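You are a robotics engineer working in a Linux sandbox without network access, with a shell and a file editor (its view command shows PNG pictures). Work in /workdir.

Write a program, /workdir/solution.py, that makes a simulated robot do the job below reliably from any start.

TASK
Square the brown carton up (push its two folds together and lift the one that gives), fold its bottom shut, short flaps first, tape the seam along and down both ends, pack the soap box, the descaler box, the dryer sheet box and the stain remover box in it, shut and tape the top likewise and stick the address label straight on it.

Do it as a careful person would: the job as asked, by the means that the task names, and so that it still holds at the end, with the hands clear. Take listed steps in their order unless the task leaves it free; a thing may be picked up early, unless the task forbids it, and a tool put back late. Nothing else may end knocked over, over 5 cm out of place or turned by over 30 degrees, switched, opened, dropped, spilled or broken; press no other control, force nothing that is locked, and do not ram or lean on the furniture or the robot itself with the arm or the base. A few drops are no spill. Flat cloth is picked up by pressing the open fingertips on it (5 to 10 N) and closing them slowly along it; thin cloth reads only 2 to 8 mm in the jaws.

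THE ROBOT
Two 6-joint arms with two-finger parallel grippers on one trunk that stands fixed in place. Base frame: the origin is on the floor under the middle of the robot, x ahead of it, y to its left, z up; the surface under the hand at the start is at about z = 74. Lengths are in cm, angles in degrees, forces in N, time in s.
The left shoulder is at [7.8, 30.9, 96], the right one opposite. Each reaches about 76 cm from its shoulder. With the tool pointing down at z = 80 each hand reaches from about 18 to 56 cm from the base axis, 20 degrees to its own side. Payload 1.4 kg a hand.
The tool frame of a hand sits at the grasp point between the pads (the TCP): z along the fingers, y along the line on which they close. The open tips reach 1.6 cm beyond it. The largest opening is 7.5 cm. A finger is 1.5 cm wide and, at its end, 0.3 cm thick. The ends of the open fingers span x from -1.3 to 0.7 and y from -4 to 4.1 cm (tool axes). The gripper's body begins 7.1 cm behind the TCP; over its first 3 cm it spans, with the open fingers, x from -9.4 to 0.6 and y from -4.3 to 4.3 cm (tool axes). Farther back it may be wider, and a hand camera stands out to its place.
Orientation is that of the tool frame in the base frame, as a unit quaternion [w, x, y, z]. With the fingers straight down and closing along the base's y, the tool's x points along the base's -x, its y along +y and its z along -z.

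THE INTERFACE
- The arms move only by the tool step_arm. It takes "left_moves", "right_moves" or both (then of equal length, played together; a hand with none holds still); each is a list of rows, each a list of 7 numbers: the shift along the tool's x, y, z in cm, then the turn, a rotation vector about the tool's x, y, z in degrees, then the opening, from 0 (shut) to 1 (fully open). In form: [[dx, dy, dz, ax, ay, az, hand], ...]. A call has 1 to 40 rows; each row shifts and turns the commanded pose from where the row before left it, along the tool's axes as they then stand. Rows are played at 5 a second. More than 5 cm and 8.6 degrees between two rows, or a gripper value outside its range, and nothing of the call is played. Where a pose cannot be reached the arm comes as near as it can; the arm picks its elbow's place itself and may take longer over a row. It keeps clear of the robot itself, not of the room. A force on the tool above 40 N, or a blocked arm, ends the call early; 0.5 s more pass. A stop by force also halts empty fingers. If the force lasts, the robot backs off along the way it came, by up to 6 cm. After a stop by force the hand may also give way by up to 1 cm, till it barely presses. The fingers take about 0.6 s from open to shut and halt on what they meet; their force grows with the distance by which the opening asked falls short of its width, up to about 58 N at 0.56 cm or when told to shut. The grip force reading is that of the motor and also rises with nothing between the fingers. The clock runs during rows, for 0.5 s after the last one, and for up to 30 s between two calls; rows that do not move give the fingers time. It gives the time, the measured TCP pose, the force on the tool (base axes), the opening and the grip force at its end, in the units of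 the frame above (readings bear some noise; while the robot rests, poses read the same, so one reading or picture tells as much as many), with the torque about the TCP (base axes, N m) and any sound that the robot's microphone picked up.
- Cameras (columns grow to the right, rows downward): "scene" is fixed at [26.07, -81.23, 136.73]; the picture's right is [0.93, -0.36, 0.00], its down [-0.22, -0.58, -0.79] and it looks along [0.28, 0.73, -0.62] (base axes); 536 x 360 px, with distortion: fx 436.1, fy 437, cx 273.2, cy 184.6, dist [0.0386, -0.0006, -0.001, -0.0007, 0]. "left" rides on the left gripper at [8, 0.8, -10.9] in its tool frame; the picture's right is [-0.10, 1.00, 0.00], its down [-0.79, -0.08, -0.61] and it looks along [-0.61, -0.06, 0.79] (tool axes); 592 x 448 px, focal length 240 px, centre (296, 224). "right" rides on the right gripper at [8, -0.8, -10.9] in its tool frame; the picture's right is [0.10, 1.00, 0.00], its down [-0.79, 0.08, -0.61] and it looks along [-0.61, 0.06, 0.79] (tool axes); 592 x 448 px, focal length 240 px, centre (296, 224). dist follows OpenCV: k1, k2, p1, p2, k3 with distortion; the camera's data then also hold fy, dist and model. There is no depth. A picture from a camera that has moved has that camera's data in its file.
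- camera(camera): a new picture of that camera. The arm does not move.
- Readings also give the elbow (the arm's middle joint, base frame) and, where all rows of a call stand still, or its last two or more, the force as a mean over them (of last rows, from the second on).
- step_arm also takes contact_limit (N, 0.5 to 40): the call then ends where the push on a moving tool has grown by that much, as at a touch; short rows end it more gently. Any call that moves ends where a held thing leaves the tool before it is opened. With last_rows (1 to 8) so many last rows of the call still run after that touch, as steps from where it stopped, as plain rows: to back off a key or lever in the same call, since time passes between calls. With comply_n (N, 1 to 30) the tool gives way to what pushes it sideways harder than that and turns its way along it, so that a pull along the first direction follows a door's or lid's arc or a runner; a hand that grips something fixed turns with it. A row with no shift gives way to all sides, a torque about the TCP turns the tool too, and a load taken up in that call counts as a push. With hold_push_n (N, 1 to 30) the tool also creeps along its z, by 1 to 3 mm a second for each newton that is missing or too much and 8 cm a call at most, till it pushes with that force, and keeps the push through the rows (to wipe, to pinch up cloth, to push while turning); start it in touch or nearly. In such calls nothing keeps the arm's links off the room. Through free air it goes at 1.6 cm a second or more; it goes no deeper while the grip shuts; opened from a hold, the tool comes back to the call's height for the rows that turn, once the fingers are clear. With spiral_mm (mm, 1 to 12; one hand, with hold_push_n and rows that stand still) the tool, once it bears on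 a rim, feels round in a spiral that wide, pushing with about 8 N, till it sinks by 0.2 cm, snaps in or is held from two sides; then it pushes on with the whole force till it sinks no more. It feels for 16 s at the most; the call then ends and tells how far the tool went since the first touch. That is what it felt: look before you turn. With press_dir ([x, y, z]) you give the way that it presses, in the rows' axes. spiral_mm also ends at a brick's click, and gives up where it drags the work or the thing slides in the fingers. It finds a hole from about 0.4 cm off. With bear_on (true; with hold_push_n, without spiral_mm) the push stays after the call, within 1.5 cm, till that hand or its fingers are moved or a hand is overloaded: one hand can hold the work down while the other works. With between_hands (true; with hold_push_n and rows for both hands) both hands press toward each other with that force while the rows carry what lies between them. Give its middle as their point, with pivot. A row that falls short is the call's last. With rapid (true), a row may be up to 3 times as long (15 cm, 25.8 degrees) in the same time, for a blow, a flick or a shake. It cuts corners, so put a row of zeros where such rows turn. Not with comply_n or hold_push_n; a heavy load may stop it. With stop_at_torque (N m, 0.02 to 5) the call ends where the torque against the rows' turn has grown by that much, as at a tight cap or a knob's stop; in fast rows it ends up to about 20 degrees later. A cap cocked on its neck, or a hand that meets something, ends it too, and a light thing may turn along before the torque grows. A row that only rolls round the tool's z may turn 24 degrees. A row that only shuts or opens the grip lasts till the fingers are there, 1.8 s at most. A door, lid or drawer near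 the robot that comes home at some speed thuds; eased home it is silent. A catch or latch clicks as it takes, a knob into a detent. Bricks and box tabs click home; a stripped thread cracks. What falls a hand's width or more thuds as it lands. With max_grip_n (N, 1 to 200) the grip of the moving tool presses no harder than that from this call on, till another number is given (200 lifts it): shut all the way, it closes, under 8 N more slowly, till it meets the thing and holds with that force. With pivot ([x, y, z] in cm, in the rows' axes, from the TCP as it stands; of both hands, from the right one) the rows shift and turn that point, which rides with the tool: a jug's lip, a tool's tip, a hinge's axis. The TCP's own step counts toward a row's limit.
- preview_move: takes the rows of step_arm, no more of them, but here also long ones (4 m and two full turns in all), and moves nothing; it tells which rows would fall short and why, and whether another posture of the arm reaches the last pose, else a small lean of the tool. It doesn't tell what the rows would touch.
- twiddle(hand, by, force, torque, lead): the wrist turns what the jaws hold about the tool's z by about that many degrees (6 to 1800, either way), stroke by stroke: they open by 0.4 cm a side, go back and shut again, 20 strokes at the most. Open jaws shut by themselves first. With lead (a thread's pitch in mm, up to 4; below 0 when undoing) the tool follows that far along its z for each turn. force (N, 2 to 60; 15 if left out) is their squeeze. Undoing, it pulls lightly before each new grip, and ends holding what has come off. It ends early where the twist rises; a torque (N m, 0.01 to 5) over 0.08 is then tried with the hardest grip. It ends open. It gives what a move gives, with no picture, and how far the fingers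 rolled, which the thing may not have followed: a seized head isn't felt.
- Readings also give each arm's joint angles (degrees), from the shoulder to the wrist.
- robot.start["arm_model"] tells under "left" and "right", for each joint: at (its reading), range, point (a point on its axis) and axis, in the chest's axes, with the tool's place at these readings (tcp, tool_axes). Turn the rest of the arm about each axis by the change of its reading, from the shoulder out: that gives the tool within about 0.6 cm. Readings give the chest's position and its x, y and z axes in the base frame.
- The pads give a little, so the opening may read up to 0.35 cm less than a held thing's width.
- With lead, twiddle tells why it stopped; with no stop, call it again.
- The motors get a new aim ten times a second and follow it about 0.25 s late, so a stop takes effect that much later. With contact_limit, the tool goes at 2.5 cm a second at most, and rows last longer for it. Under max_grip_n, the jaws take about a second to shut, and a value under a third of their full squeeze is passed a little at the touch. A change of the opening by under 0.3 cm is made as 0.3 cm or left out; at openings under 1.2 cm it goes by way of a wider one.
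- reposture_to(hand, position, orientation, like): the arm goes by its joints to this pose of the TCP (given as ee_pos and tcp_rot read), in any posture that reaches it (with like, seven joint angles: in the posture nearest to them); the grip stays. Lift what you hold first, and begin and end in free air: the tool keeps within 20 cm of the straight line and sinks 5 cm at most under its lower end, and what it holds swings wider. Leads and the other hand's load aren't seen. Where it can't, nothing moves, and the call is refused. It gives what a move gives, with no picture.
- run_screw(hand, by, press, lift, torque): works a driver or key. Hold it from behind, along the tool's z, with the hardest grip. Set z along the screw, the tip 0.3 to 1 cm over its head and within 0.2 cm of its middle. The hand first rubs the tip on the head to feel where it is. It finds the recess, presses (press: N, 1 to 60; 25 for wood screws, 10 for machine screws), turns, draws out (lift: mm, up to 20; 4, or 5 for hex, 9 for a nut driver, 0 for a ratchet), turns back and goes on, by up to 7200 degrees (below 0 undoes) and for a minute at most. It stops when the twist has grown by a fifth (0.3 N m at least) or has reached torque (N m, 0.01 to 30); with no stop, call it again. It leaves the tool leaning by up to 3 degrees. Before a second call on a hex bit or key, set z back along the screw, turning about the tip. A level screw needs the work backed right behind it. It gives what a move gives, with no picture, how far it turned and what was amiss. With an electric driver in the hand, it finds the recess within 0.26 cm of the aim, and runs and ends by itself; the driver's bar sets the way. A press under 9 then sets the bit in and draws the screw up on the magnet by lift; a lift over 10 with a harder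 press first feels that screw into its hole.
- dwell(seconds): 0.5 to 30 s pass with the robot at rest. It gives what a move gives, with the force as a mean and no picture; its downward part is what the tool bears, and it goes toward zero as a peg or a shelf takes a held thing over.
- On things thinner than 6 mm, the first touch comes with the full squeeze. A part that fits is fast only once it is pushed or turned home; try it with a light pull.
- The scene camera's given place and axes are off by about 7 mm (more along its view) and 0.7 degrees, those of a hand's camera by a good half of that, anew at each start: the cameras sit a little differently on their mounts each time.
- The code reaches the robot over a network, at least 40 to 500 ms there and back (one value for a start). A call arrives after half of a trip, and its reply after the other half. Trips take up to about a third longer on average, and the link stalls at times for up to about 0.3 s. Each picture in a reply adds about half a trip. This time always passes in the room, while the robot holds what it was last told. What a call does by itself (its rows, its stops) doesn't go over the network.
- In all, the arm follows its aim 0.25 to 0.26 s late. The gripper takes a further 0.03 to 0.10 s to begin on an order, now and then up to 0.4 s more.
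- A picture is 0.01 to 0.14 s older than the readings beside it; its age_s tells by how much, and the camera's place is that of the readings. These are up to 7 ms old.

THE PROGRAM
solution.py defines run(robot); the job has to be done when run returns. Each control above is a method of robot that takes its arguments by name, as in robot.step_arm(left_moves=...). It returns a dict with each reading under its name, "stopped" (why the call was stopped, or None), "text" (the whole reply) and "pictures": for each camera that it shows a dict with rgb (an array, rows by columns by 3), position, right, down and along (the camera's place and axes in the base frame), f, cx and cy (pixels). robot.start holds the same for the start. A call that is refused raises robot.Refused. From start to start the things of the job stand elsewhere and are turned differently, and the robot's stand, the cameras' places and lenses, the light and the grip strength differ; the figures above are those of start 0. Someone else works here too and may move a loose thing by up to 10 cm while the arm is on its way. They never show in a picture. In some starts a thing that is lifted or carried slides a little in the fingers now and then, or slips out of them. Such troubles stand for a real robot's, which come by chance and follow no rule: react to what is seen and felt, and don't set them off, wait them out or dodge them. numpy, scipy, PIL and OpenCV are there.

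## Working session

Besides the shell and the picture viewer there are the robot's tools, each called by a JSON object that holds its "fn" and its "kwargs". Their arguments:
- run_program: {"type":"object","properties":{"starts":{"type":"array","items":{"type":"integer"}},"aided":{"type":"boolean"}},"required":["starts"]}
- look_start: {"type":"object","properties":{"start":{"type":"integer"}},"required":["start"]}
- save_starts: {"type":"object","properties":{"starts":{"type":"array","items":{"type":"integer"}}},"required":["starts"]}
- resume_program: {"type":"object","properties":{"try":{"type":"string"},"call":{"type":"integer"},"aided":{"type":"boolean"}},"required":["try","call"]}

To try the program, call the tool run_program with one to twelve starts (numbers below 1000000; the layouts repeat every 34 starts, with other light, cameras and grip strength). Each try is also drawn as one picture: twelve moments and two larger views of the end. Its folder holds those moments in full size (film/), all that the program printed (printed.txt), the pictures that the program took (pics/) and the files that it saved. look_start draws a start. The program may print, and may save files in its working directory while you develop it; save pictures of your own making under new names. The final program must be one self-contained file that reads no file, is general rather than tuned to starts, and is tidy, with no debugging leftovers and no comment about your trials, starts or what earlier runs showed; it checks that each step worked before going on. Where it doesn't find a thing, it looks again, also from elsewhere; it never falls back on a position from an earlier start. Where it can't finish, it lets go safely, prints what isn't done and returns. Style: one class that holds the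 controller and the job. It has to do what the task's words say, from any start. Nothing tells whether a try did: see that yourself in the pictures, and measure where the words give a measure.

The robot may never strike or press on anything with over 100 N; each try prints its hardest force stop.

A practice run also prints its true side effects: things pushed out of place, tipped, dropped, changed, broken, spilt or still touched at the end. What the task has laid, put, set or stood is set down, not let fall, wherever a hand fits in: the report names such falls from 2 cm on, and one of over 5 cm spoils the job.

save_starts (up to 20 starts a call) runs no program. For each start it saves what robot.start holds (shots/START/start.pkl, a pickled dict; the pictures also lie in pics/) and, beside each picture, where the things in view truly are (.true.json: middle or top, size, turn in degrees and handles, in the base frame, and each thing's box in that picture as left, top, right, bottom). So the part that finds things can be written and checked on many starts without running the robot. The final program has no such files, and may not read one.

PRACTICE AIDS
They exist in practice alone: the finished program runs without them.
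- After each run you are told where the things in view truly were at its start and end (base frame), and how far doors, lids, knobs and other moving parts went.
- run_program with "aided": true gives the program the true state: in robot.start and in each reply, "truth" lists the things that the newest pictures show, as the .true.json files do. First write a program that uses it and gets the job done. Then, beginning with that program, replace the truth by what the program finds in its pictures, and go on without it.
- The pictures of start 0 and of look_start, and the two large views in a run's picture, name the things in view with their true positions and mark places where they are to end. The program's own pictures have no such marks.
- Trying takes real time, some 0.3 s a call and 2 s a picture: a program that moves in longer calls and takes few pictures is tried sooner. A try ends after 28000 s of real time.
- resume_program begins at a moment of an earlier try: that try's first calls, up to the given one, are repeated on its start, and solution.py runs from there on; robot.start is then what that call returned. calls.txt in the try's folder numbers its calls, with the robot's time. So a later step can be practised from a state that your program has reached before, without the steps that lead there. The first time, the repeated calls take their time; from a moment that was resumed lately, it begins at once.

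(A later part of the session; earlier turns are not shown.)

```bash
cd /workdir; cat src/c_control.py
```

```text
class Lost(RuntimeError):
    """What a hand held has left it."""


class Packer:
    def __init__(self, robot):
        self.robot = robot
        self.reading = robot.start
        self.errors = SimpleNamespace(mean=np.zeros(30), spread=np.diag(ERRORS**2))
        self.command = {hand: (*self.read_pose(hand), 1.0) for hand in OTHER}
        self.load = {hand: EMPTY for hand in OTHER}  # balls round what a hand holds
        self.obstacles = {}
        self.sizes = dict(BOXES)  # length, width and height as the boxes lie
        self.casts = {}
        self.random = np.random.default_rng(0)
        for hand in OTHER:  # the offsets turn the tool much more than they shift it
            links = np.zeros((3, 30))
            links[:, OFFSETS[hand]] = jacobian(hand, inverse(hand, vec(40, MOUNT[hand][1] / 2, 86), down())[0])[3:]
            self.learn(links, np.full(3, 0.5), ZERO)

    # ------------------------------------------------------------------ moving

    def learn(self, links, play, value, doubt=0):
        """Take in that links @ errors, but for some play, has this value."""
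        mean, spread = self.errors.mean, self.errors.spread
        expected = links @ spread @ links.T + np.diag(play**2)
        gain = spread @ links.T @ np.linalg.inv(expected)
        self.errors = SimpleNamespace(mean=mean + gain @ (value - links @ mean),
                                      spread=spread + gain @ (doubt - expected) @ gain.T + 0.0003 * np.diag(ERRORS**2))

    def correct(self, hand, tcp, axes, sign=1):
        """The true pose that goes with a read one or, with sign -1, the other way round."""
        q = inverse(hand, tcp, axes)[0]
        (p0, p1), (r0, r1), _ = forward(hand, [q, q + sign * self.errors.mean[OFFSETS[hand]]])
        return tcp + p1 - p0, r1 @ r0.T @ axes

    def read_pose(self, hand):
        w, x, y, z = self.reading[hand + '_tcp_rot']
        return vec(*self.reading[hand + '_ee_pos']), Rotation.from_quat([x, y, z, w]).as_matrix()

    def pose(self, hand):
        return self.correct(hand, *self.read_pose(hand))

    def aim(self, hand, point=TIP):
        """Where the point is told to be, with the tool's axes and opening."""
        tcp, axes = self.correct(hand, *self.command[hand][:2])
        return tcp + axes @ point, axes, self.command[hand][2]

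    def tip(self, hand, point=TIP):
        tcp, axes = self.pose(hand)
        return tcp + axes @ point

    def gap(self, hand):
        return self.reading[hand + '_finger_gap']

    def force(self, hand):
        return vec(*self.reading[hand + '_force'])

    def play(self, paths, **options):
        """Play lists of (tcp, axes, opening), one entry a row. False if the robot was stopped."""
        first = 0
        while first < len(next(iter(paths.values()))):
            poses = {hand: [self.command[hand]] + path[first:first + 40] for hand, path in paths.items()}
            rows = {hand + '_moves': [np.r_[a[1].T @ (b[0] - a[0]), turn_between(a[1], b[1]), np.clip(b[2], 0, 1)].tolist()
                                      for a, b in zip(way, way[1:])] for hand, way in poses.items()}
            self.reading = self.robot.step_arm(**rows, **options)
            ended = re.search(r'(?:stopped in|as far as the arm can:) row (\d+)', self.reading['text'])
            played = int(ended[1]) if ended else 40
            first += played
            for hand, way in poses.items():
                self.command[hand] = way[min(played, len(way) - 1)]
            if self.reading['stopped']:
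                for hand in OTHER:
                    self.command[hand] = (*self.read_pose(hand), self.command[hand][2])
                    if len(self.load[hand]) and f'({hand} hand): the held thing left' in self.reading['stopped']:
                        self.load[hand] = EMPTY
                        raise Lost(f'the {hand} hand lost what it held')
                return False
        return True

    def move(self, left=None, right=None, step=3, turn=7, wait=0, point=TIP, **options):
        """Straight moves through waypoints (place of the point, axes, opening); None keeps a part."""
        ways = {hand: way if isinstance(way, list) else [way]
                for hand, way in ((LEFT, left), (RIGHT, right)) if way is not None}
        paths, wanted = {hand: [] for hand in ways}, {hand: self.aim(hand, point) for hand in ways}
        for index in range(max(map(len, ways.values()))):
            legs = {}
            for hand, way in ways.items():
                p, axes, opening = wanted[hand] = [old if new is None else new for new, old in
                                                   zip((*way[min(index, len(way) - 1)], None, None), wanted[hand])]
                p0, r0, g0 = (paths[hand] or [self.command[hand]])[-1]
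                p1, r1 = self.correct(hand, p - axes @ point, axes, -1)
                legs[hand] = p0 + r0 @ point, p1 + r1 @ point - p0 - r0 @ point, r0, turn_between(r0, r1), g0, opening - g0
            count = max(max(norm(shift) / step, norm(rotvec) / turn, (norm(shift) + np.radians(norm(rotvec)) * norm(point)) / 4.9, 1)
                        for _, shift, _, rotvec, _, _ in legs.values())
            for hand, (p, shift, axes, rotvec, opening, widening) in legs.items():
                for t in np.linspace(0, 1, int(np.ceil(count - 1e-6)) + 1)[1:]:
                    turned = axes @ spin(rotvec * t)
                    paths[hand].append((p + shift * t - turned @ point, turned, opening + widening * t))
        return self.play({hand: path + path[-1:] * wait for hand, path in paths.items()}, **options)

    def reach(self, hand, *way, step=1.5, free=1):
        """Go through the waypoints, making good at each what the friction of the joints leaves."""
        lag = ZERO
        for p, *rest in way:
            for attempt in range(3):
                self.move(**{hand: (p + lag, *rest)}, step=step, turn=4.5 * step, wait=1)
                error = (p - self.tip(hand)) * free
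                if norm(error) < 0.5:
                    break
                lag = np.clip(lag + 0.8 * error, -3, 3)

    def grip(self, hand, opening, **options):
        return self.move(**{hand: (None, None, opening)}, wait=2, **options)

    def feel_table(self, hand):
        """Learn the hand's height from a fingertip that is pressed on the table."""
        tcp, axes = self.read_pose(hand)
        corner = min((vec(x, side * (self.gap(hand) / 2 + 0.3), TIP[2]) for x in (-1, 0.6) for side in (-1, 1)), key=lambda c: axes[2] @ c)
        links = np.zeros((1, 30))
        links[0, OFFSETS[hand]] = jacobian(hand, inverse(hand, tcp, axes)[0], corner)[5]
        height = self.tip(hand, corner)[2]
        self.trace(f'table {hand} {height - TABLE:.2f} lag {height - self.aim(hand, corner)[0][2]:.2f}')
        if height - self.aim(hand, corner)[0][2] > 0.6 and abs(height - TABLE) < 1.2:
            self.learn(links, vec(0.12), vec(TABLE - tcp[2] - axes[2] @ corner))

    def balls(self, hand, joints, opening):
        """Centres and radii of balls that cover the arm, the hand and its load."""
        fingers = FINGER_BALLS + vec(0, 3.75 * opening, 0, 0)
        tool = np.vstack([fingers, fingers * vec(1, -1, 1, 1), HAND_BALLS, self.load[hand]])
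        tcp, axes, links = forward(hand, joints)
        centres = tcp[..., None, :] + tool[:, :3] @ np.swapaxes(axes, -1, -2)
        return np.concatenate([centres, links], -2), np.r_[tool[:, 3], LINK_RADII]

    def posture(self, hand, p, axes, point=TIP):
        """The joint angles that bring the point to p, and how far the motors then are from their limits."""
        q, margin = inverse(hand, p - axes @ point, axes)
        read = q - self.errors.mean[OFFSETS[hand]]
        return q, margin + min((read - LOWEST).min(), (HIGHEST - read).min()) - min((q - LOWEST).min(), (HIGHEST - q).min())

    def joints(self, hand):
        return inverse(hand, *self.command[hand][:2])[0] + self.errors.mean[OFFSETS[hand]]

    def clearance(self, hand, joints, opening, ignore=()):
        """Distance of the arm in these postures from everything known."""
        centres, radii = self.balls(hand, joints, opening)
        room = np.full(centres.shape[:-1], 20.0)
        if 'arm' not in ignore:
            other, other_radii = self.balls(OTHER[hand], self.joints(OTHER[hand]), self.command[OTHER[hand]][2])
            flat = centres.reshape(-1, 3)
            squares = (flat**2).sum(1)[:, None] + (other**2).sum(1) - 2 * flat @ other.T
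            room = (np.sqrt(np.maximum(squares, 0)) - other_radii).min(1).reshape(room.shape) - 1.5
        if 'table' not in ignore:
            room = np.minimum(room, centres[..., 2] - TABLE)
        room = np.minimum(room, box_distance(centres, *TRUNK, *[box for name, box in self.obstacles.items() if name not in ignore]))
        return (room - radii).min(-1)

    def route(self, hand, goal, opening):
        """Joint corners of a short way to the goal posture that keeps clear of things, or None."""
        start = self.joints(hand)
        weight = vec(1, 1, 1, 0.5, 0.4, 0.25)
        allowed = min(1.5, self.clearance(hand, np.array([start, goal]), opening).min() - 0.4)

        def rate(vias):
            ends = np.broadcast_to([start, goal], (len(vias), 2, 6))
            corners = np.concatenate([ends[:, :1], vias, ends[:, 1:]], 1)
            legs = np.diff(corners, axis=1)
            lengths = norm(legs * weight)
            samples = corners[:, :-1, None] + legs[:, :, None] * np.linspace(0, 1, 13)[1:, None]
            room = self.clearance(hand, samples.reshape(-1, 6), opening).reshape(samples.shape[:3])
            nearness = (np.maximum(3.5 - room, 0).mean(2) * lengths).sum(1)
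            worst, top = room.min((1, 2)), forward(hand, corners)[0][..., 2].max(1)
            return lengths.sum(1) + 3 * nearness + 150 * np.maximum(allowed - worst, 0) + 4 * top * bool(len(self.load[hand])), worst

        best = start + (goal - start) * vec(0.25, 0.5, 0.75)[:, None]
        (cost,), (worst,) = rate(best[None])
        for attempt in range(24):
            if worst > 3 or (attempt >= 8 and worst >= allowed):
                break
            spread = (20, 14, 10, 7, 5, 12, 4, 3)[attempt % 8] / weight
            noise = self.random.normal(size=(50, 3, 6)) * 0.5 + self.random.normal(size=(50, 1, 6)) * 0.7
            vias = np.clip(best + noise * spread * self.random.random((50, 3, 1)), LOWEST + 7, HIGHEST - 7)
            costs, worsts = rate(vias)
            i = costs.argmin()
            if costs[i] < cost:
                best, cost, worst = vias[i], costs[i], worsts[i]
        return np.vstack([start, best, goal]) if worst >= allowed else None

    def travel(self, hand, p, axes, opening=None, point=TIP, speed=1.0):
        """Go through free air to a pose, round whatever is in the way."""
        opening = self.command[hand][2] if opening is None else opening
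        goal, margin = self.posture(hand, p, axes, point)
        corners = self.route(hand, goal, max(opening, self.command[hand][2])) if margin > -3 else None
        if corners is None:
            raise RuntimeError(f'the {hand} arm has no clear way to {np.round(p)}')
        fine = np.vstack([corners[0]] + [np.linspace(a, b, 40)[1:] for a, b in zip(corners, corners[1:])])
        tcp, r, _ = forward(hand, fine)
        turned = np.degrees(Rotation.from_matrix(np.swapaxes(r[:-1], 1, 2) @ r[1:]).magnitude())
        rows = np.r_[0, np.cumsum(np.maximum(norm(np.diff(tcp, axis=0)) / 4.2, turned / 7.8) / speed + 1e-6)]
        picks = np.linspace(0, rows[-1], int(rows[-1]) + 2)[1:]
        tcp, r, _ = forward(hand, np.column_stack([np.interp(picks, rows, joint) for joint in fine.T]))
        if not self.move(**{hand: [(*pose, opening) for pose in zip(tcp, r)]}, step=4.9, turn=8.5, point=ZERO):
            raise RuntimeError(f'the {hand} arm was stopped on its way')
```

```bash
cd /workdir; cat src/a_base.py src/b_things.py
```

```text
"""Set up a flat carton, tape its bottom, pack four boxes, tape its top and label it.

Lengths are in cm, angles in degrees and forces in N, all in the base frame.
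"""
import heapq
import re
from itertools import product, takewhile
from types import SimpleNamespace

import cv2
import numpy as np
from scipy.linalg import block_diag
from scipy.spatial.transform import Rotation

X, Y, Z = np.eye(3)
ZERO, EMPTY = np.zeros(3), np.zeros((0, 4))
LEFT, RIGHT = 'left', 'right'
OTHER = {LEFT: RIGHT, RIGHT: LEFT}
TABLE = 74.0


def vec(*values):
    return np.array(values, float)


def norm(v):
    return np.linalg.norm(v, axis=-1)


def sin(deg):
    return np.sin(np.radians(deg))


def cos(deg):
    return np.cos(np.radians(deg))


def heading(v):
    return np.degrees(np.arctan2(v[1], v[0]))


def wrap(deg, period=360):
    return (deg + period / 2) % period - period / 2


def spin(rotvec):
    return cv2.Rodrigues(np.radians(np.asarray(rotvec, float)))[0]


def rot(axis, deg):
    return spin(axis * deg)


def turn_between(a, b):
    """Rotation vector from a to b, in the axes of a."""
    return np.degrees(Rotation.from_matrix(a.T @ b).as_rotvec())


def down(yaw=0, tilt=0, roll=0):
    """Tool pointing down, tilted towards the heading yaw; without roll the camera is behind."""
    return rot(Z, yaw) @ rot(Y, 180 - tilt) @ rot(Z, roll)


# The arms. Joints: yaw, shoulder, elbow, wrist pitch, wrist swing, roll.
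MOUNT = {LEFT: vec(6, 30, 96), RIGHT: vec(6, -30, 96)}
UPPER_ARM, FOREARM, ELBOW_OFFSET, WRIST = 26.4, 24.5, 6.0, 7.4
FLANGE = vec(4.4, 0, 16.62)
LOWEST, HIGHEST = vec(-148, -88, 25, -88, -88, -118), vec(148, 118, 175, 88, 88, 118)
STIFFNESS = vec(80, 80, 80, 10, 10, 10) * 100  # N cm per radian
MOST_LAG = (32, 15)  # turn and shift behind its aim at which an arm is not yet taken for blocked
TIP = vec(-0.3, 0, 1.6)
FINGER_BALLS = vec((-0.3, 0.2, 0.7, 1), (-0.9, 0.5, -1.5, 1.5), (-1.8, 0.9, -4, 2.3))
HAND_BALLS = vec((-2, 2.2, -8.3, 2.7), (-2, -2.2, -8.3, 2.7), (-7, 2.2, -8.3, 2.7), (-7, -2.2, -8.3, 2.7),
                 (-4.4, 0, -12.5, 3.5), (-4.4, 0, -16.6, 4), (1, 0, -11.6, 1.6), (4.5, 0, -11.6, 1.6),
                 (8.6, 0, -11.7, 2.4))
LINK_RADII = vec(4, 3.2, 4, 3.3, 3.3, 3.5, 4.5, 4, 4)
# What is learnt from pictures and touches: the offsets of the joints and of the cameras' mounts.
OFFSETS = {LEFT: slice(0, 6), RIGHT: slice(6, 12)}
MOUNTS = {'scene': slice(12, 18), LEFT: slice(18, 24), RIGHT: slice(24, 30)}
ERRORS = vec(*(1.2, 2, 2.5, 2.5, 2.5, 1.5) * 2, *(0.5,) * 5, 0.9, *(0.3, 0.3, 0.3, 0.2, 0.2, 0.4) * 2)
TRUNK = [(vec(0, 0, 88.3), np.eye(3), vec(15.3, 40, 1.2))] + [(p - 3 * Z, np.eye(3), vec(5, 5, 4.5)) for p in MOUNT.values()]


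def forward(hand, joints):
    """TCP position, tool axes and points along the links, for one posture or many."""
    q = np.moveaxis(np.asarray(joints, float), -1, 0)
    s, c = sin(q), cos(q)
    outward = np.stack([c[0], s[0], 0 * s[0]], -1)

    def ray(angle):
        return sin(angle)[..., None] * outward + cos(angle)[..., None] * Z

    forearm, pitch = ray(q[1] + q[2]), q[1] + q[2] + q[3]
    shoulder = MOUNT[hand] + 2 * outward
    elbow = shoulder + UPPER_ARM * ray(q[1])
    wrist = elbow + FOREARM * forearm + ELBOW_OFFSET * ray(q[1] + q[2] - 90)
    ahead, under, side = ray(pitch), ray(pitch + 90), np.stack([-s[0], c[0], 0 * s[0]], -1)
    swung = c[4, ..., None] * side + s[4, ..., None] * ahead
    axes = np.stack([c[5, ..., None] * under + s[5, ..., None] * swung, c[5, ..., None] * swung - s[5, ..., None] * under,
                     c[4, ..., None] * ahead - s[4, ..., None] * side], -1)
    links = ([wrist + 3.7 * ahead, wrist + WRIST * ahead - 5.3 * under] + [wrist - d * forearm for d in (0, 7, 14, 21)]
             + [shoulder + t * (elbow - shoulder) for t in (1, 0.7, 0.4)])
    return wrist + WRIST * ahead + axes @ FLANGE, axes, np.stack(links, -2)


def inverse(hand, tcp, axes):
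    """Joint angles for a TCP pose, and how far they stay inside their limits."""
    w = tcp - axes @ FLANGE - MOUNT[hand]
    yaw = heading(w)
    m = rot(Z, -yaw) @ axes
    pitch = (heading((m[2, 2], m[0, 2])) + 90) % 360 - 90
    out, up = np.hypot(w[0], w[1]) - 2 - WRIST * sin(pitch), w[2] - WRIST * cos(pitch)
    span, lower = np.hypot(out, up), np.hypot(FOREARM, ELBOW_OFFSET)
    bend = np.degrees(np.arccos(np.clip((span**2 - UPPER_ARM**2 - lower**2) / (2 * UPPER_ARM * lower), -1, 1)))
    shoulder = heading((up, out)) - heading((UPPER_ARM + lower * cos(bend), lower * sin(bend)))
    elbow = bend + heading((FOREARM, ELBOW_OFFSET))
    q = vec(yaw, shoulder, elbow, pitch - shoulder - elbow,
            -np.degrees(np.arcsin(np.clip(m[1, 2], -1, 1))), heading((m[1, 1], m[1, 0])))
    return q, min((q - LOWEST).min(), (HIGHEST - q).min()) - 5 * max(0, span - UPPER_ARM - lower)


def jacobian(hand, joints, point=ZERO):
    """Turn of the tool and shift of a point on it, for a degree of each joint."""
    tcp, r, _ = forward(hand, np.vstack([joints, joints + 0.01 * np.eye(6)]))
    at = tcp + r @ point
    return np.vstack([Rotation.from_matrix(r[1:] @ r[0].T).as_rotvec(degrees=True).T, (at[1:] - at[0]).T]) / 0.01


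def pushing(hand, p, axes, force, moment=ZERO, point=TIP, max_lag=30):
    """Aim at which the soft arm, with its point held at p, exerts this force and moment (N cm)."""
    q = inverse(hand, p - axes @ point, axes)[0]
    rates = jacobian(hand, q, point)
    lag = np.degrees(np.r_[moment, np.degrees(force)] @ rates / STIFFNESS)
    excess = max(1, np.abs(lag).max() / max_lag, norm(rates[:3] @ lag) / MOST_LAG[0], norm(rates[3:] @ lag) / MOST_LAG[1])
    tcp, r, _ = forward(hand, q + lag / excess)
    return tcp + r @ point, r


def box_distance(points, *boxes):
    """Distance of each point from the nearest of the boxes (centre, axes, half size)."""
    centres, axes, halves = map(np.array, zip(*boxes))
    d = np.abs(np.swapaxes(axes, 1, 2) @ (points.reshape(-1, 3).T - centres[..., None])) - halves[..., None]
    return (np.sqrt((np.maximum(d, 0)**2).sum(1)) + np.minimum(d.max(1), 0)).min(0).reshape(points.shape[:-1])


# The carton: u along its long side, v along its short side, w along the tube.
HALF_LONG, HALF_SHORT, HALF_HIGH, FLAP, CARD = 10.65, 7.6, 5.05, 7.4, 0.35
CREASES = (10.5, 7.5)  # u and v of the upright creases, on the walls' inner faces
SHORT_HINGE, LID = 4.7, 0.6  # short flaps' hinges above the middle; shut flaps' top above those hinges
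FLAT_SKEW = 88
OPEN, TENT, SHUT = (0, 0, 0, 0), (86, 86, 36, 44), (90, 90, 90, 90)  # flap angles: left, right, far, near
FOLD_YAW, TAPE_YAW = 90, 128
HOLD = 6.5  # u at which the left hand holds the long flaps shut

BOXES = {'soap box': vec(8.2, 5.0, 3.2), 'descaler box': vec(8.0, 4.8, 4.2),
         'dryer sheet box': vec(8.5, 5.2, 3.6), 'stain remover box': vec(7.5, 4.0, 3.6)}

# The tape gun, from a point on its handle: x towards the head, z up while it lies.
ROLLER, ROLL, GUN_MASS_CENTRE = vec(23.5, -3.3, 0), vec(13.2, 2.55, 0), vec(12, 1, 0)
GUN_WEIGHT, GUN_HEIGHT = 4.5, 2.9
HANDLE, HUB = (vec(1.25, 0, 0), vec(7.2, 1.1, 1.4)), (2.45, 3.75)
GUN_PARTS = {'handle': HANDLE, 'roll': (ROLL, vec(5.2, 5.2, 2.9)), 'roller': (vec(21, -1.5, 0), vec(4, 3.2, 2.9))}
GUN_BALLS = vec((-5, 0, 0, 2), (-1, 0, 0, 2), (6, 0, 0, 2), (*ROLL, 5.8), (19, -1, 0, 3), (*ROLLER, 2.7))
# Grips on its handle: the first is the one for taping, the others serve to slide it about.
GUN_GRIPS = [(vec(5.5, 0, -2), down(0, 20, 180)), (vec(3.5, 0, -2), down(0, 35)), (vec(1.5, 0, -2), down(0, 8)),
             (vec(-1, 0, -1.6), down(0, 55)), (vec(3, 0, -2), down(180, 45))]
GUN_STEP = vec(3.5, 3.5, 20)

LABEL = vec(11.4, 7.6, 0.1)
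LABEL_HEIGHT, LABEL_SIDE = 7.5, 2.9
FEEDER = (vec(2.6, 0, -3.75), vec(5.9, 6, 3.75))  # from the label's middle, x away from its free end


def working_gun(yaw, lean):
    """Axes of the gun standing on its roller, its handle leaning towards the heading yaw."""
    return rot(Z, yaw) @ rot(Y, lean) @ np.column_stack([-Z, -X, Y])



PARKED = {LEFT: (vec(25, 48, 98), down(35, 10)), RIGHT: (vec(22, -55, 99), down(-55, 15))}
BOX_GRIP, FLOOR = 25, 0.8
GRID = vec(*[[(x, y, TABLE) for y in range(-72, 51)] for x in range(12, 91)])
FOOT = vec(*[(x, y, 0) for x in (-1, -0.5, 0, 0.5, 1) for y in (-1, 0, 1)])
```

```bash
cd /workdir; sed -n 1,330p src/e_job.py
```

```text
    # ------------------------------------------------------------------ the carton's state

    def choose_spot(self):
        """Where the carton is worked on: in reach of both hands, on the table and clear of the gun."""
        self.spot = (np.clip(self.table_edge + 12, 41, 45), np.clip(self.gun[1] + 19.5, -21, -16))
        self.lying_spot = (np.clip(self.table_edge + 21, 43.5, 46), -16)
        self.folding_spot = (max(self.table_edge + 9.2, 39), max(self.table_edge - 43, -13), FOLD_YAW)

    def set_carton(self, centre=None, axes=None, skew=None, upper=None, lower=None):
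        """Note the carton's pose, its skew from square and the flap angles at its two ends."""
        for name, value in (('centre', centre), ('axes', axes), ('skew', skew), ('upper', upper), ('lower', lower)):
            if value is not None:
                setattr(self, name, value)
        high, low = (HALF_HIGH + 0.3 + FLAP * max(0, cos(min(flaps))) for flaps in (self.upper, self.lower))
        half = vec(HALF_LONG + 0.2 + HALF_SHORT * abs(sin(self.skew)), HALF_SHORT * cos(self.skew) + 0.3, (high + low) / 2)
        self.obstacles['carton'] = (self.centre + self.axes[:, 2] * (high - low) / 2, self.axes, half)

    def at(self, u, v, w):
        """A point of the carton, measured from the middle between the upper short flaps' hinges."""
        return self.centre + self.axes @ vec(u + v * sin(self.skew), v * cos(self.skew), w + SHORT_HINGE)

    def choose(self, hand, options, poses, ignore=(), room=1.5):
        """Of the (cost, option) pairs, the best one whose poses (tip, axes, opening) are in reach and clear."""
        best, best_cost = None, np.inf
        for cost, option in sorted(options, key=lambda pair: pair[0]):
            trouble = 0
            for p, axes, opening in poses(option):
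                q, margin = self.posture(hand, p, axes)
                gap = self.clearance(hand, q, opening, ignore) if margin > 2 else -np.inf
                trouble = max(trouble, 0.015 * max(0, 18 - margin)**2 + 3 * max(0, room - gap)**2)
                if cost + trouble >= best_cost:
                    break
            else:
                best, best_cost = option, cost + trouble
        self.chosen_cost = best_cost
        return best

    def need(self, hand, *choice, **how):
        option = self.choose(hand, *choice, **how)
        if option is None:
            raise RuntimeError(f'the place is out of the {hand} hand\'s reach')
        return option

    # ------------------------------------------------------------------ squaring up

    def square_up(self):
        for spread in (1.45, 1.0, 1.9, 0.6, 1.45, 2.3):
            if self.open_tube(spread):
                return
            self.find_flat_carton()
        raise RuntimeError('the folds did not give')

    def open_tube(self, spread):
        """Push the folds together, lift the right one and bend the creases past square."""
        frame, left_fold = self.fold_frame()

        def place(x, y, z):
            return left_fold + frame @ vec(x, y, z)

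        options = [(0.1 * abs(x) + 0.04 * abs(tilt - 35) + 0.05 * abs(ahead), (x, rot(X, -tilt) @ down(0, ahead)))
                   for x in (0, -1.5, 1.5, -3, 3) for tilt in (35, 28, 42) for ahead in (0, 10, -10)]
        x, left_tool = self.need(LEFT, options, lambda o: [(place(o[0], y, 0.3), frame @ o[1], 0) for y in (0, 1.5)], ('carton', 'table', 'arm'))
        options = [(0.1 * ahead + 0.3 * (25 - tilt), rot(X, tilt) @ down(0, ahead)) for tilt in (25, 20, 15) for ahead in (0, 8, 16, 24, 32)]
        right_tool = self.need(RIGHT, options, lambda tool: [(place(x / 2, y, z), frame @ tool, 0.2) for y, z in ((-38, 6), (-37, 1), (-24, 16))],
                               ('carton', 'table', 'arm'), 0.5)
        corner = TIP + (spread / 2 + 0.3) * Y
        seam = (spread + 0.6) * right_tool[2, 1]

        def left(y, force):
            return pushing(LEFT, place(x, y, 0.2), frame @ left_tool, frame @ force)

        def right(y, z, force):
            p, axes = pushing(RIGHT, place(x / 2, y, z), frame @ right_tool, frame @ force, point=corner)
            return p + axes @ (TIP - corner), axes

        self.travel(RIGHT, place(x / 2, -37.7, 6), frame @ right_tool, spread / 7.5, corner)
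        self.travel(LEFT, place(x, 1.5, 6), frame @ left_tool, 0)
        planned = left_fold
        if not self.glance(LEFT, RIGHT):
            return False
        self.set_carton(skew=FLAT_SKEW)
        frame, left_fold = self.fold_frame()
        if norm(left_fold - planned) > 3:
            return False
        self.move([left(1.5, Z), left(1.5, -6 * Z)], [right(-37.7, seam + 1, ZERO), right(-37.7, seam, -6 * Z)], step=1, wait=1)
        self.feel_table(LEFT)
        self.feel_table(RIGHT)
        self.move([left(0, -2 * Y - 5 * Z), left(0, -10 * Y - 4 * Z)],
                  [right(-35.8, seam, 2 * Y - 4 * Z), right(-35.4, seam, 10 * Y - 3 * Z)], step=0.6, wait=2)
        start, contact = frame.T @ (self.tip(LEFT) - left_fold), frame.T @ (self.tip(RIGHT, corner) - left_fold)

        def arc(angle, force, radius=15):
            p = contact + vec(0, 15 - radius * cos(angle), radius * sin(angle) - 15 * sin(2))
            return p[1], p[2], force * (start - p) * vec(0, 1, 1) / norm(start - p)

        # Each stage: the angles with their forces, and the distance of the tips below which one has slipped.
        for steps, least in (([], 33.3), ([(2, 27)], 32), ([(6, 27), (12, 27)], 31.5), ([(20, 22), (32, 15)], 30.5)):
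            moved = not steps or self.move([left(start[1], (2 - force) * Y - 4 * Z) for _, force in steps], [right(*arc(*s)) for s in steps], step=1, wait=2)
            self.trace(f'span {norm(self.tip(RIGHT, corner) - self.tip(LEFT)):.1f}')
            if not moved or norm(self.tip(RIGHT, corner) - self.tip(LEFT)) < least:
                self.leave_folds()
                return False
        steps = [(45, 8), (60, 4), (75, 2), (90, 1), (105, 1), (118, 1)]
        self.move([left(start[1], -force * Y - 3 * Z) for _, force in steps], [right(*arc(a, f, 14.5)) for a, f in steps], step=1.2, wait=1)
        aside = self.need(LEFT, [(0.1 * back, place(x - back, 14, 12)) for back in (0, 4, 8, 12, 16)],
                          lambda p: [(p, frame @ left_tool, 0)], ('carton', 'arm'))
        self.move(left=[(place(x, 5, 6), frame @ left_tool), (aside, None)])
        self.move(right=[right(*arc(a, 0, 14)[:2], -3 * Z) for a in (126, 134, 140)], step=1, wait=10)
        self.move(right=[right(*arc(a, 0, radius)) for a, radius in ((130, 14.5), (118, 14.8), (106, 15.2), (94, 16), (78, 17.5), (55, 19))], step=1.5)
        self.set_carton(place(0, -11, HALF_SHORT), skew=6)
        self.see_carton(skews=(0, -12, 12, 24))
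        return True

    def fold_frame(self):
        """Axes of the flat carton, y towards its left fold, and the middle of that fold."""
        frame = rot(Z, heading(self.axes[:, 0]) - 90)
        return frame, vec(*self.centre[:2], TABLE) + sum(CREASES) * frame[:, 1]

    def leave_folds(self):
        outward = self.axes[:, 0]
        self.move(*[[(self.tip(hand) + side * outward + rise * Z, self.pose(hand)[1]) for rise in (0, 8)]
                    for hand, side in ((LEFT, 1), (RIGHT, -1))], step=1.5)

    def bring_to_work_spot(self):
        """Slide the lying tube, held low between the fingertips, to the free part of the table."""
        yaw, foot = heading(self.axes[:, 0]), HALF_SHORT * sin(self.skew)
        start, goal = vec(*self.centre[:2], TABLE + 1.6) + self.axes[:, 0] * foot, vec(*self.lying_spot, TABLE + 1.6)
        if norm(goal - start) > 2.5 or abs(yaw - FOLD_YAW) > 5:
            self.carry([(start + (goal - start) * t, yaw + (FOLD_YAW - yaw) * t, 0, 5) for t in (0, 0.33, 0.67, 1)], self.skew)
            self.set_carton(vec(goal[0], goal[1] - foot, self.centre[2]), rot(Z, FOLD_YAW) @ rot(X, -90))
            self.see_carton(skews=(0, -12, 12))

    def stand_up(self):
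        """Lift the lying tube by its upper bottom flap and stand it on its other end."""
        frame = rot(Z, heading(self.axes[:, 0]) - 90)
        reach = HALF_HIGH + FLAP
        pivot = vec(*self.centre[:2], TABLE) + frame @ vec(reach, -1, 0)
        edge = vec(-2 * reach, 0, 2 * HALF_SHORT * cos(self.skew) - 0.2)

        def tool(pitch):
            return frame @ rot(Y, pitch - 90) @ down(90, 33)

        def scoop(pitch):
            opening = 1 - pitch / 50
            return (pivot + frame @ (rot(Y, pitch) @ edge + rot(Y, 45) @ vec(3.7, 0, 3.75 * opening)), tool(45), opening)

        first = scoop(0)[0] - 1.2 * Z
        self.travel(RIGHT, first + vec(-8, -1.5, 3.5), tool(45), 1)
        self.reach(RIGHT, (first + vec(-5.5, -1, 2.5),), (first,))
        self.move(right=[scoop(pitch) for pitch in range(5, 46, 5)], step=2, wait=1)
        self.grip(RIGHT, 0)
        if not 0.15 < self.gap(RIGHT) < 0.6:
            raise RuntimeError('the flap was missed')
        held = scoop(45)[0]
        self.set_carton(vec(self.folding_spot[0], -13, TABLE + reach), rot(Z, FOLD_YAW))
        end = self.at(CREASES[1] * sin(self.skew) - 1, -7.5, 4)
        self.move(right=[(held + vec(-3, 0, 2), tool(53)), (end + vec(-2, 0, 3.5), tool(75)),
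                         (end + 1.2 * Z, self.axes @ rot(X, -4) @ down(0, 33))], step=1.5, turn=4, wait=1)
        self.move(right=(end, None), step=1, wait=1)
        self.leave_far_flap()
        self.see_carton()

    # ------------------------------------------------------------------ folding

    def fold(self, hand, hinge, inward, tool, end, hold, force=2.5, ease=11, angle=0):
        """Push a flap over with the fingertips, following it round, while the other hand holds the carton.

        tool(angle) gives the hand's axes and its place along the hinge, hold(angle) the other hand's
        place, axes and moment. Easing off now and then lets a flap that rubs square the tube.
        Returns the angle reached.
        """
        other, along, radius, pad = OTHER[hand], np.cross(Z, inward), 5.9, 0.5
        eased = stalls = radial_fix = side_fix = 0
        hold_fix = ZERO

        def ray(a):
            return inward * sin(a) + Z * cos(a)

        def aim(a, push):
            p = hinge + ray(a) * radius - ray(a + 90) * pad + along * side
            goal, r = pushing(hand, p, axes, push, max_lag=12)
            return p, (goal + ray(a) * radial_fix + along * side_fix, r, 0)

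        while angle < end - 4:
            target = min(end, angle + (10 if angle < 30 else 18))
            axes, side = tool(target)
            push = force * ray((angle + target) / 2 + 90)
            p, goal = aim(target, push)
            held, held_axes, moment = hold(target)
            reaction = -push * vec(1, 1, 0)
            p_other, r_other = pushing(other, held, held_axes, reaction - 2 * Z * (angle > 30), np.cross(p - held, reaction) + moment)
            ways = {hand: goal, other: (p_other + hold_fix, r_other, 0)}
            if not self.move(**ways, step=1.2, turn=5, wait=1):
                force -= 3
            drift = (self.tip(other) - held) * vec(1, 1, 0)
            hold_fix = hold_fix - 0.6 * drift
            d = self.tip(hand) - hinge - drift
            found_radius = np.sqrt(max(1, (d @ inward)**2 + d[2]**2 - pad**2))
            found = heading((d[2], d @ inward)) + heading((found_radius, pad))
            force = np.clip(force + 2 * np.radians(target - found) * radius, 0, 12 if found < 55 else 16)
            radial_fix = np.clip(radial_fix + 0.6 * (radius - found_radius), -1.5, 1.5)
            side_fix += 0.5 * (side - d @ along)
            self.trace(f'fold t{target:.0f} a{found:.0f} r{found_radius:.1f} f{force:.1f}')
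            stalls = stalls + 1 if found < angle + 3 else 0
            angle = max(found, 0)
            if found_radius < 3.6:
                return 0
            if stalls >= (5 if angle < end - 12 else 2):
                break
            if force > ease and angle > max(30, eased + 8):
                eased, force = angle, force - 2
                self.move(**{**ways, hand: aim(angle, 2 * inward)[1]}, step=2, wait=2)
        return angle

    def far_flap_grip(self, angle, u=7.3):
        """Where the left hand pinches the far flap, near its left end."""
        flap = self.axes @ rot(X, -angle)
        return self.at(0, -7.5, 0.35) + flap @ vec(u, -0.15, 4), flap @ down(180, 75)

    def far_flap_angle(self):
        normal = self.axes.T @ self.pose(LEFT)[1][:, 1]
        return wrap(-heading(normal[1:]), 180)

    def pinch_far_flap(self):
        """Take the far flap with the right hand and bring the carton to where its flaps are folded."""
        for attempt in range(3):
            p, axes = self.at(-5, -7.5, 3.3), self.axes @ down(0, 33)
            self.travel(RIGHT, p - 7 * axes[:, 2], self.axes @ rot(X, -18) @ down(0, 33), 0.7)
            self.reach(RIGHT, (p, axes))
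            self.grip(RIGHT, 0, max_grip_n=200)
            if 0.15 < self.gap(RIGHT) < 0.6:
                break
            self.leave_far_flap()
            self.see_carton()
        else:
            raise RuntimeError('the far flap was missed')
        x, y, yaw = self.folding_spot
        self.set_carton(vec(x, y, self.centre[2]) + rot(Z, yaw) @ X * CREASES[1] * sin(self.skew), rot(Z, yaw))
        # The open tube hangs just clear of the table, so that it is free to square itself.
        p = self.at(-5, -7.5, 3.3 + 0.3 * (self.lower != SHUT))
        axes = self.axes @ down(0, 33)
        self.reach(RIGHT, (p, axes), step=1, free=X + Y)
        self.move(right=(p - 0.3 * self.axes[:, 1], axes), step=1, wait=1)
        self.see_carton([LEFT])

    def leave_far_flap(self):
        self.grip(RIGHT, 0.6)
        self.move(right=(self.tip(RIGHT) - 7 * self.pose(RIGHT)[1][:, 2], self.axes @ rot(X, -18) @ down(0, 33)))

    def crease_left_flap(self):
        """Pinch the left flap and roll it inwards, which also squares the open tube."""
        skew, hinge = self.skew, self.at(CREASES[0], 0, 0)

        def grip(angle, back=0, tilt=None):
            flap = self.axes @ rot(Z, -skew * max(0, 1 - angle / 25)) @ rot(Y, -angle)
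            axes = flap @ down(-90, tilt or outward)
            return hinge + flap @ vec(0.15, 6.5 - (tilt or outward) / 4, 4.7) - back * axes[:, 2], axes

        outward = self.need(RIGHT, [(0.5 * (tilt - 28), tilt) for tilt in (28, 32, 36, 42)],
                            lambda tilt: [(*grip(self.upper[0], 5, tilt), 0.6)], ('carton', 'arm'))
        self.travel(RIGHT, *grip(self.upper[0], 5), 0.6)
        self.reach(RIGHT, grip(self.upper[0]))
        self.grip(RIGHT, 0, max_grip_n=200)
        if 0.15 < self.gap(RIGHT) < 0.6:
            self.move(right=[pushing(RIGHT, *grip(angle), -2.5 * Z, -self.axes[:, 1] * min(2 * angle, 35))
                             for angle in np.linspace(self.upper[0], 53, 6)[1:]], step=1, turn=3, wait=4)
            self.move(right=grip(26))
            self.set_carton(skew=np.clip(skew, -4, 4), upper=(24, 0, 0, 0))
        self.grip(RIGHT, 0.4)
        self.move(right=grip(self.upper[0], 5.5))
        self.see_carton()

    def fold_left_flap(self):
        """Push the left flap over close to the far wall, which the right hand holds."""
        lever, skew = 1.9, self.skew
        held, g = (*self.aim(RIGHT)[:2], ZERO), self.axes

        def tool(a):
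            return g @ down(200, np.interp(a, (25, 70), (52, 33))), np.interp(a, (58, 90), (7.5 - lever, 3.2))

        self.travel(LEFT, self.at(17, lever - 6, 7), tool(0)[0], 0)
        self.move(left=pushing(LEFT, self.at(11.3, lever - 7.5, 5.9), tool(0)[0], -g[:, 0]), step=1.2, wait=1)
        self.set_carton(self.centre + g @ vec(-sin(skew), 1 - cos(skew), 0) * CREASES[1], skew=0)
        if self.fold(LEFT, self.at(HALF_LONG, 0, 0), -g[:, 0], tool, 125, lambda a: held) > 100:
            self.move(left=(None, None), wait=110)
            self.move(left=[(self.at(7, 1, 3), tool(0)[0]), (self.at(15, 0, 7), None)], right=held[:2])
            self.reach(RIGHT, (held[0] - 0.3 * Z * (self.lower != SHUT), held[1]), step=1)
            self.set_carton(upper=(66, 0, 0, 0))
            return True
        self.move(left=[(self.tip(LEFT) + 3 * g[:, 0] + Z, tool(0)[0]), (self.at(17, -3, 7), None)], right=held[:2])
        self.leave_far_flap()
        self.see_carton(skews=(0, -12, 12, 24))
        return False

    def fold_flaps(self):
        """Fold the short flaps, then crease the long ones over them."""
        for attempt in range(3):
            if self.lower != SHUT or attempt:
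                self.crease_left_flap()
            self.pinch_far_flap()
            if self.fold_left_flap():
                break
        else:
            raise RuntimeError('the left flap stuck')
        self.hand_over_far_flap()
        self.fold_right_flap()
        self.fold_far_flap()

    def hand_over_far_flap(self):
        """The left hand takes the far flap, which frees the right one for the right flap."""
        g, held = self.axes, self.tip(RIGHT)
        self.move(left=(*self.far_flap_grip(0, 15), 0.6))
        self.reach(LEFT, self.far_flap_grip(0, 12.5), self.far_flap_grip(0), step=2)
        self.move(left=(None, None, 0), right=(None, None, 0.5), wait=3, max_grip_n=200)
        self.move(right=[(held + g @ vec(-1, 0, 2.5), g @ down(-15, 30)), (held + g @ vec(-3, 0, 5.5), g @ down(-35, 35)),
                         (self.at(-15, -4, 9), g @ down(-35, 50), 0)])

    def hold_far_flap(self):
        """See to it that the left hand pinches the far flap."""
        for attempt in range(4):
            if 0.15 < self.gap(LEFT) < 0.6:
                return
            self.grip(LEFT, 0.4)
            self.move(left=(self.tip(LEFT) - 7 * self.pose(LEFT)[1][:, 2], None))
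            self.see_carton()
            angle = self.upper[2]
            self.travel(LEFT, *self.far_flap_grip(angle, 15), 0.5)
            self.reach(LEFT, self.far_flap_grip(angle, 12.5), self.far_flap_grip(angle), step=2)
            self.grip(LEFT, 0, max_grip_n=200)
```

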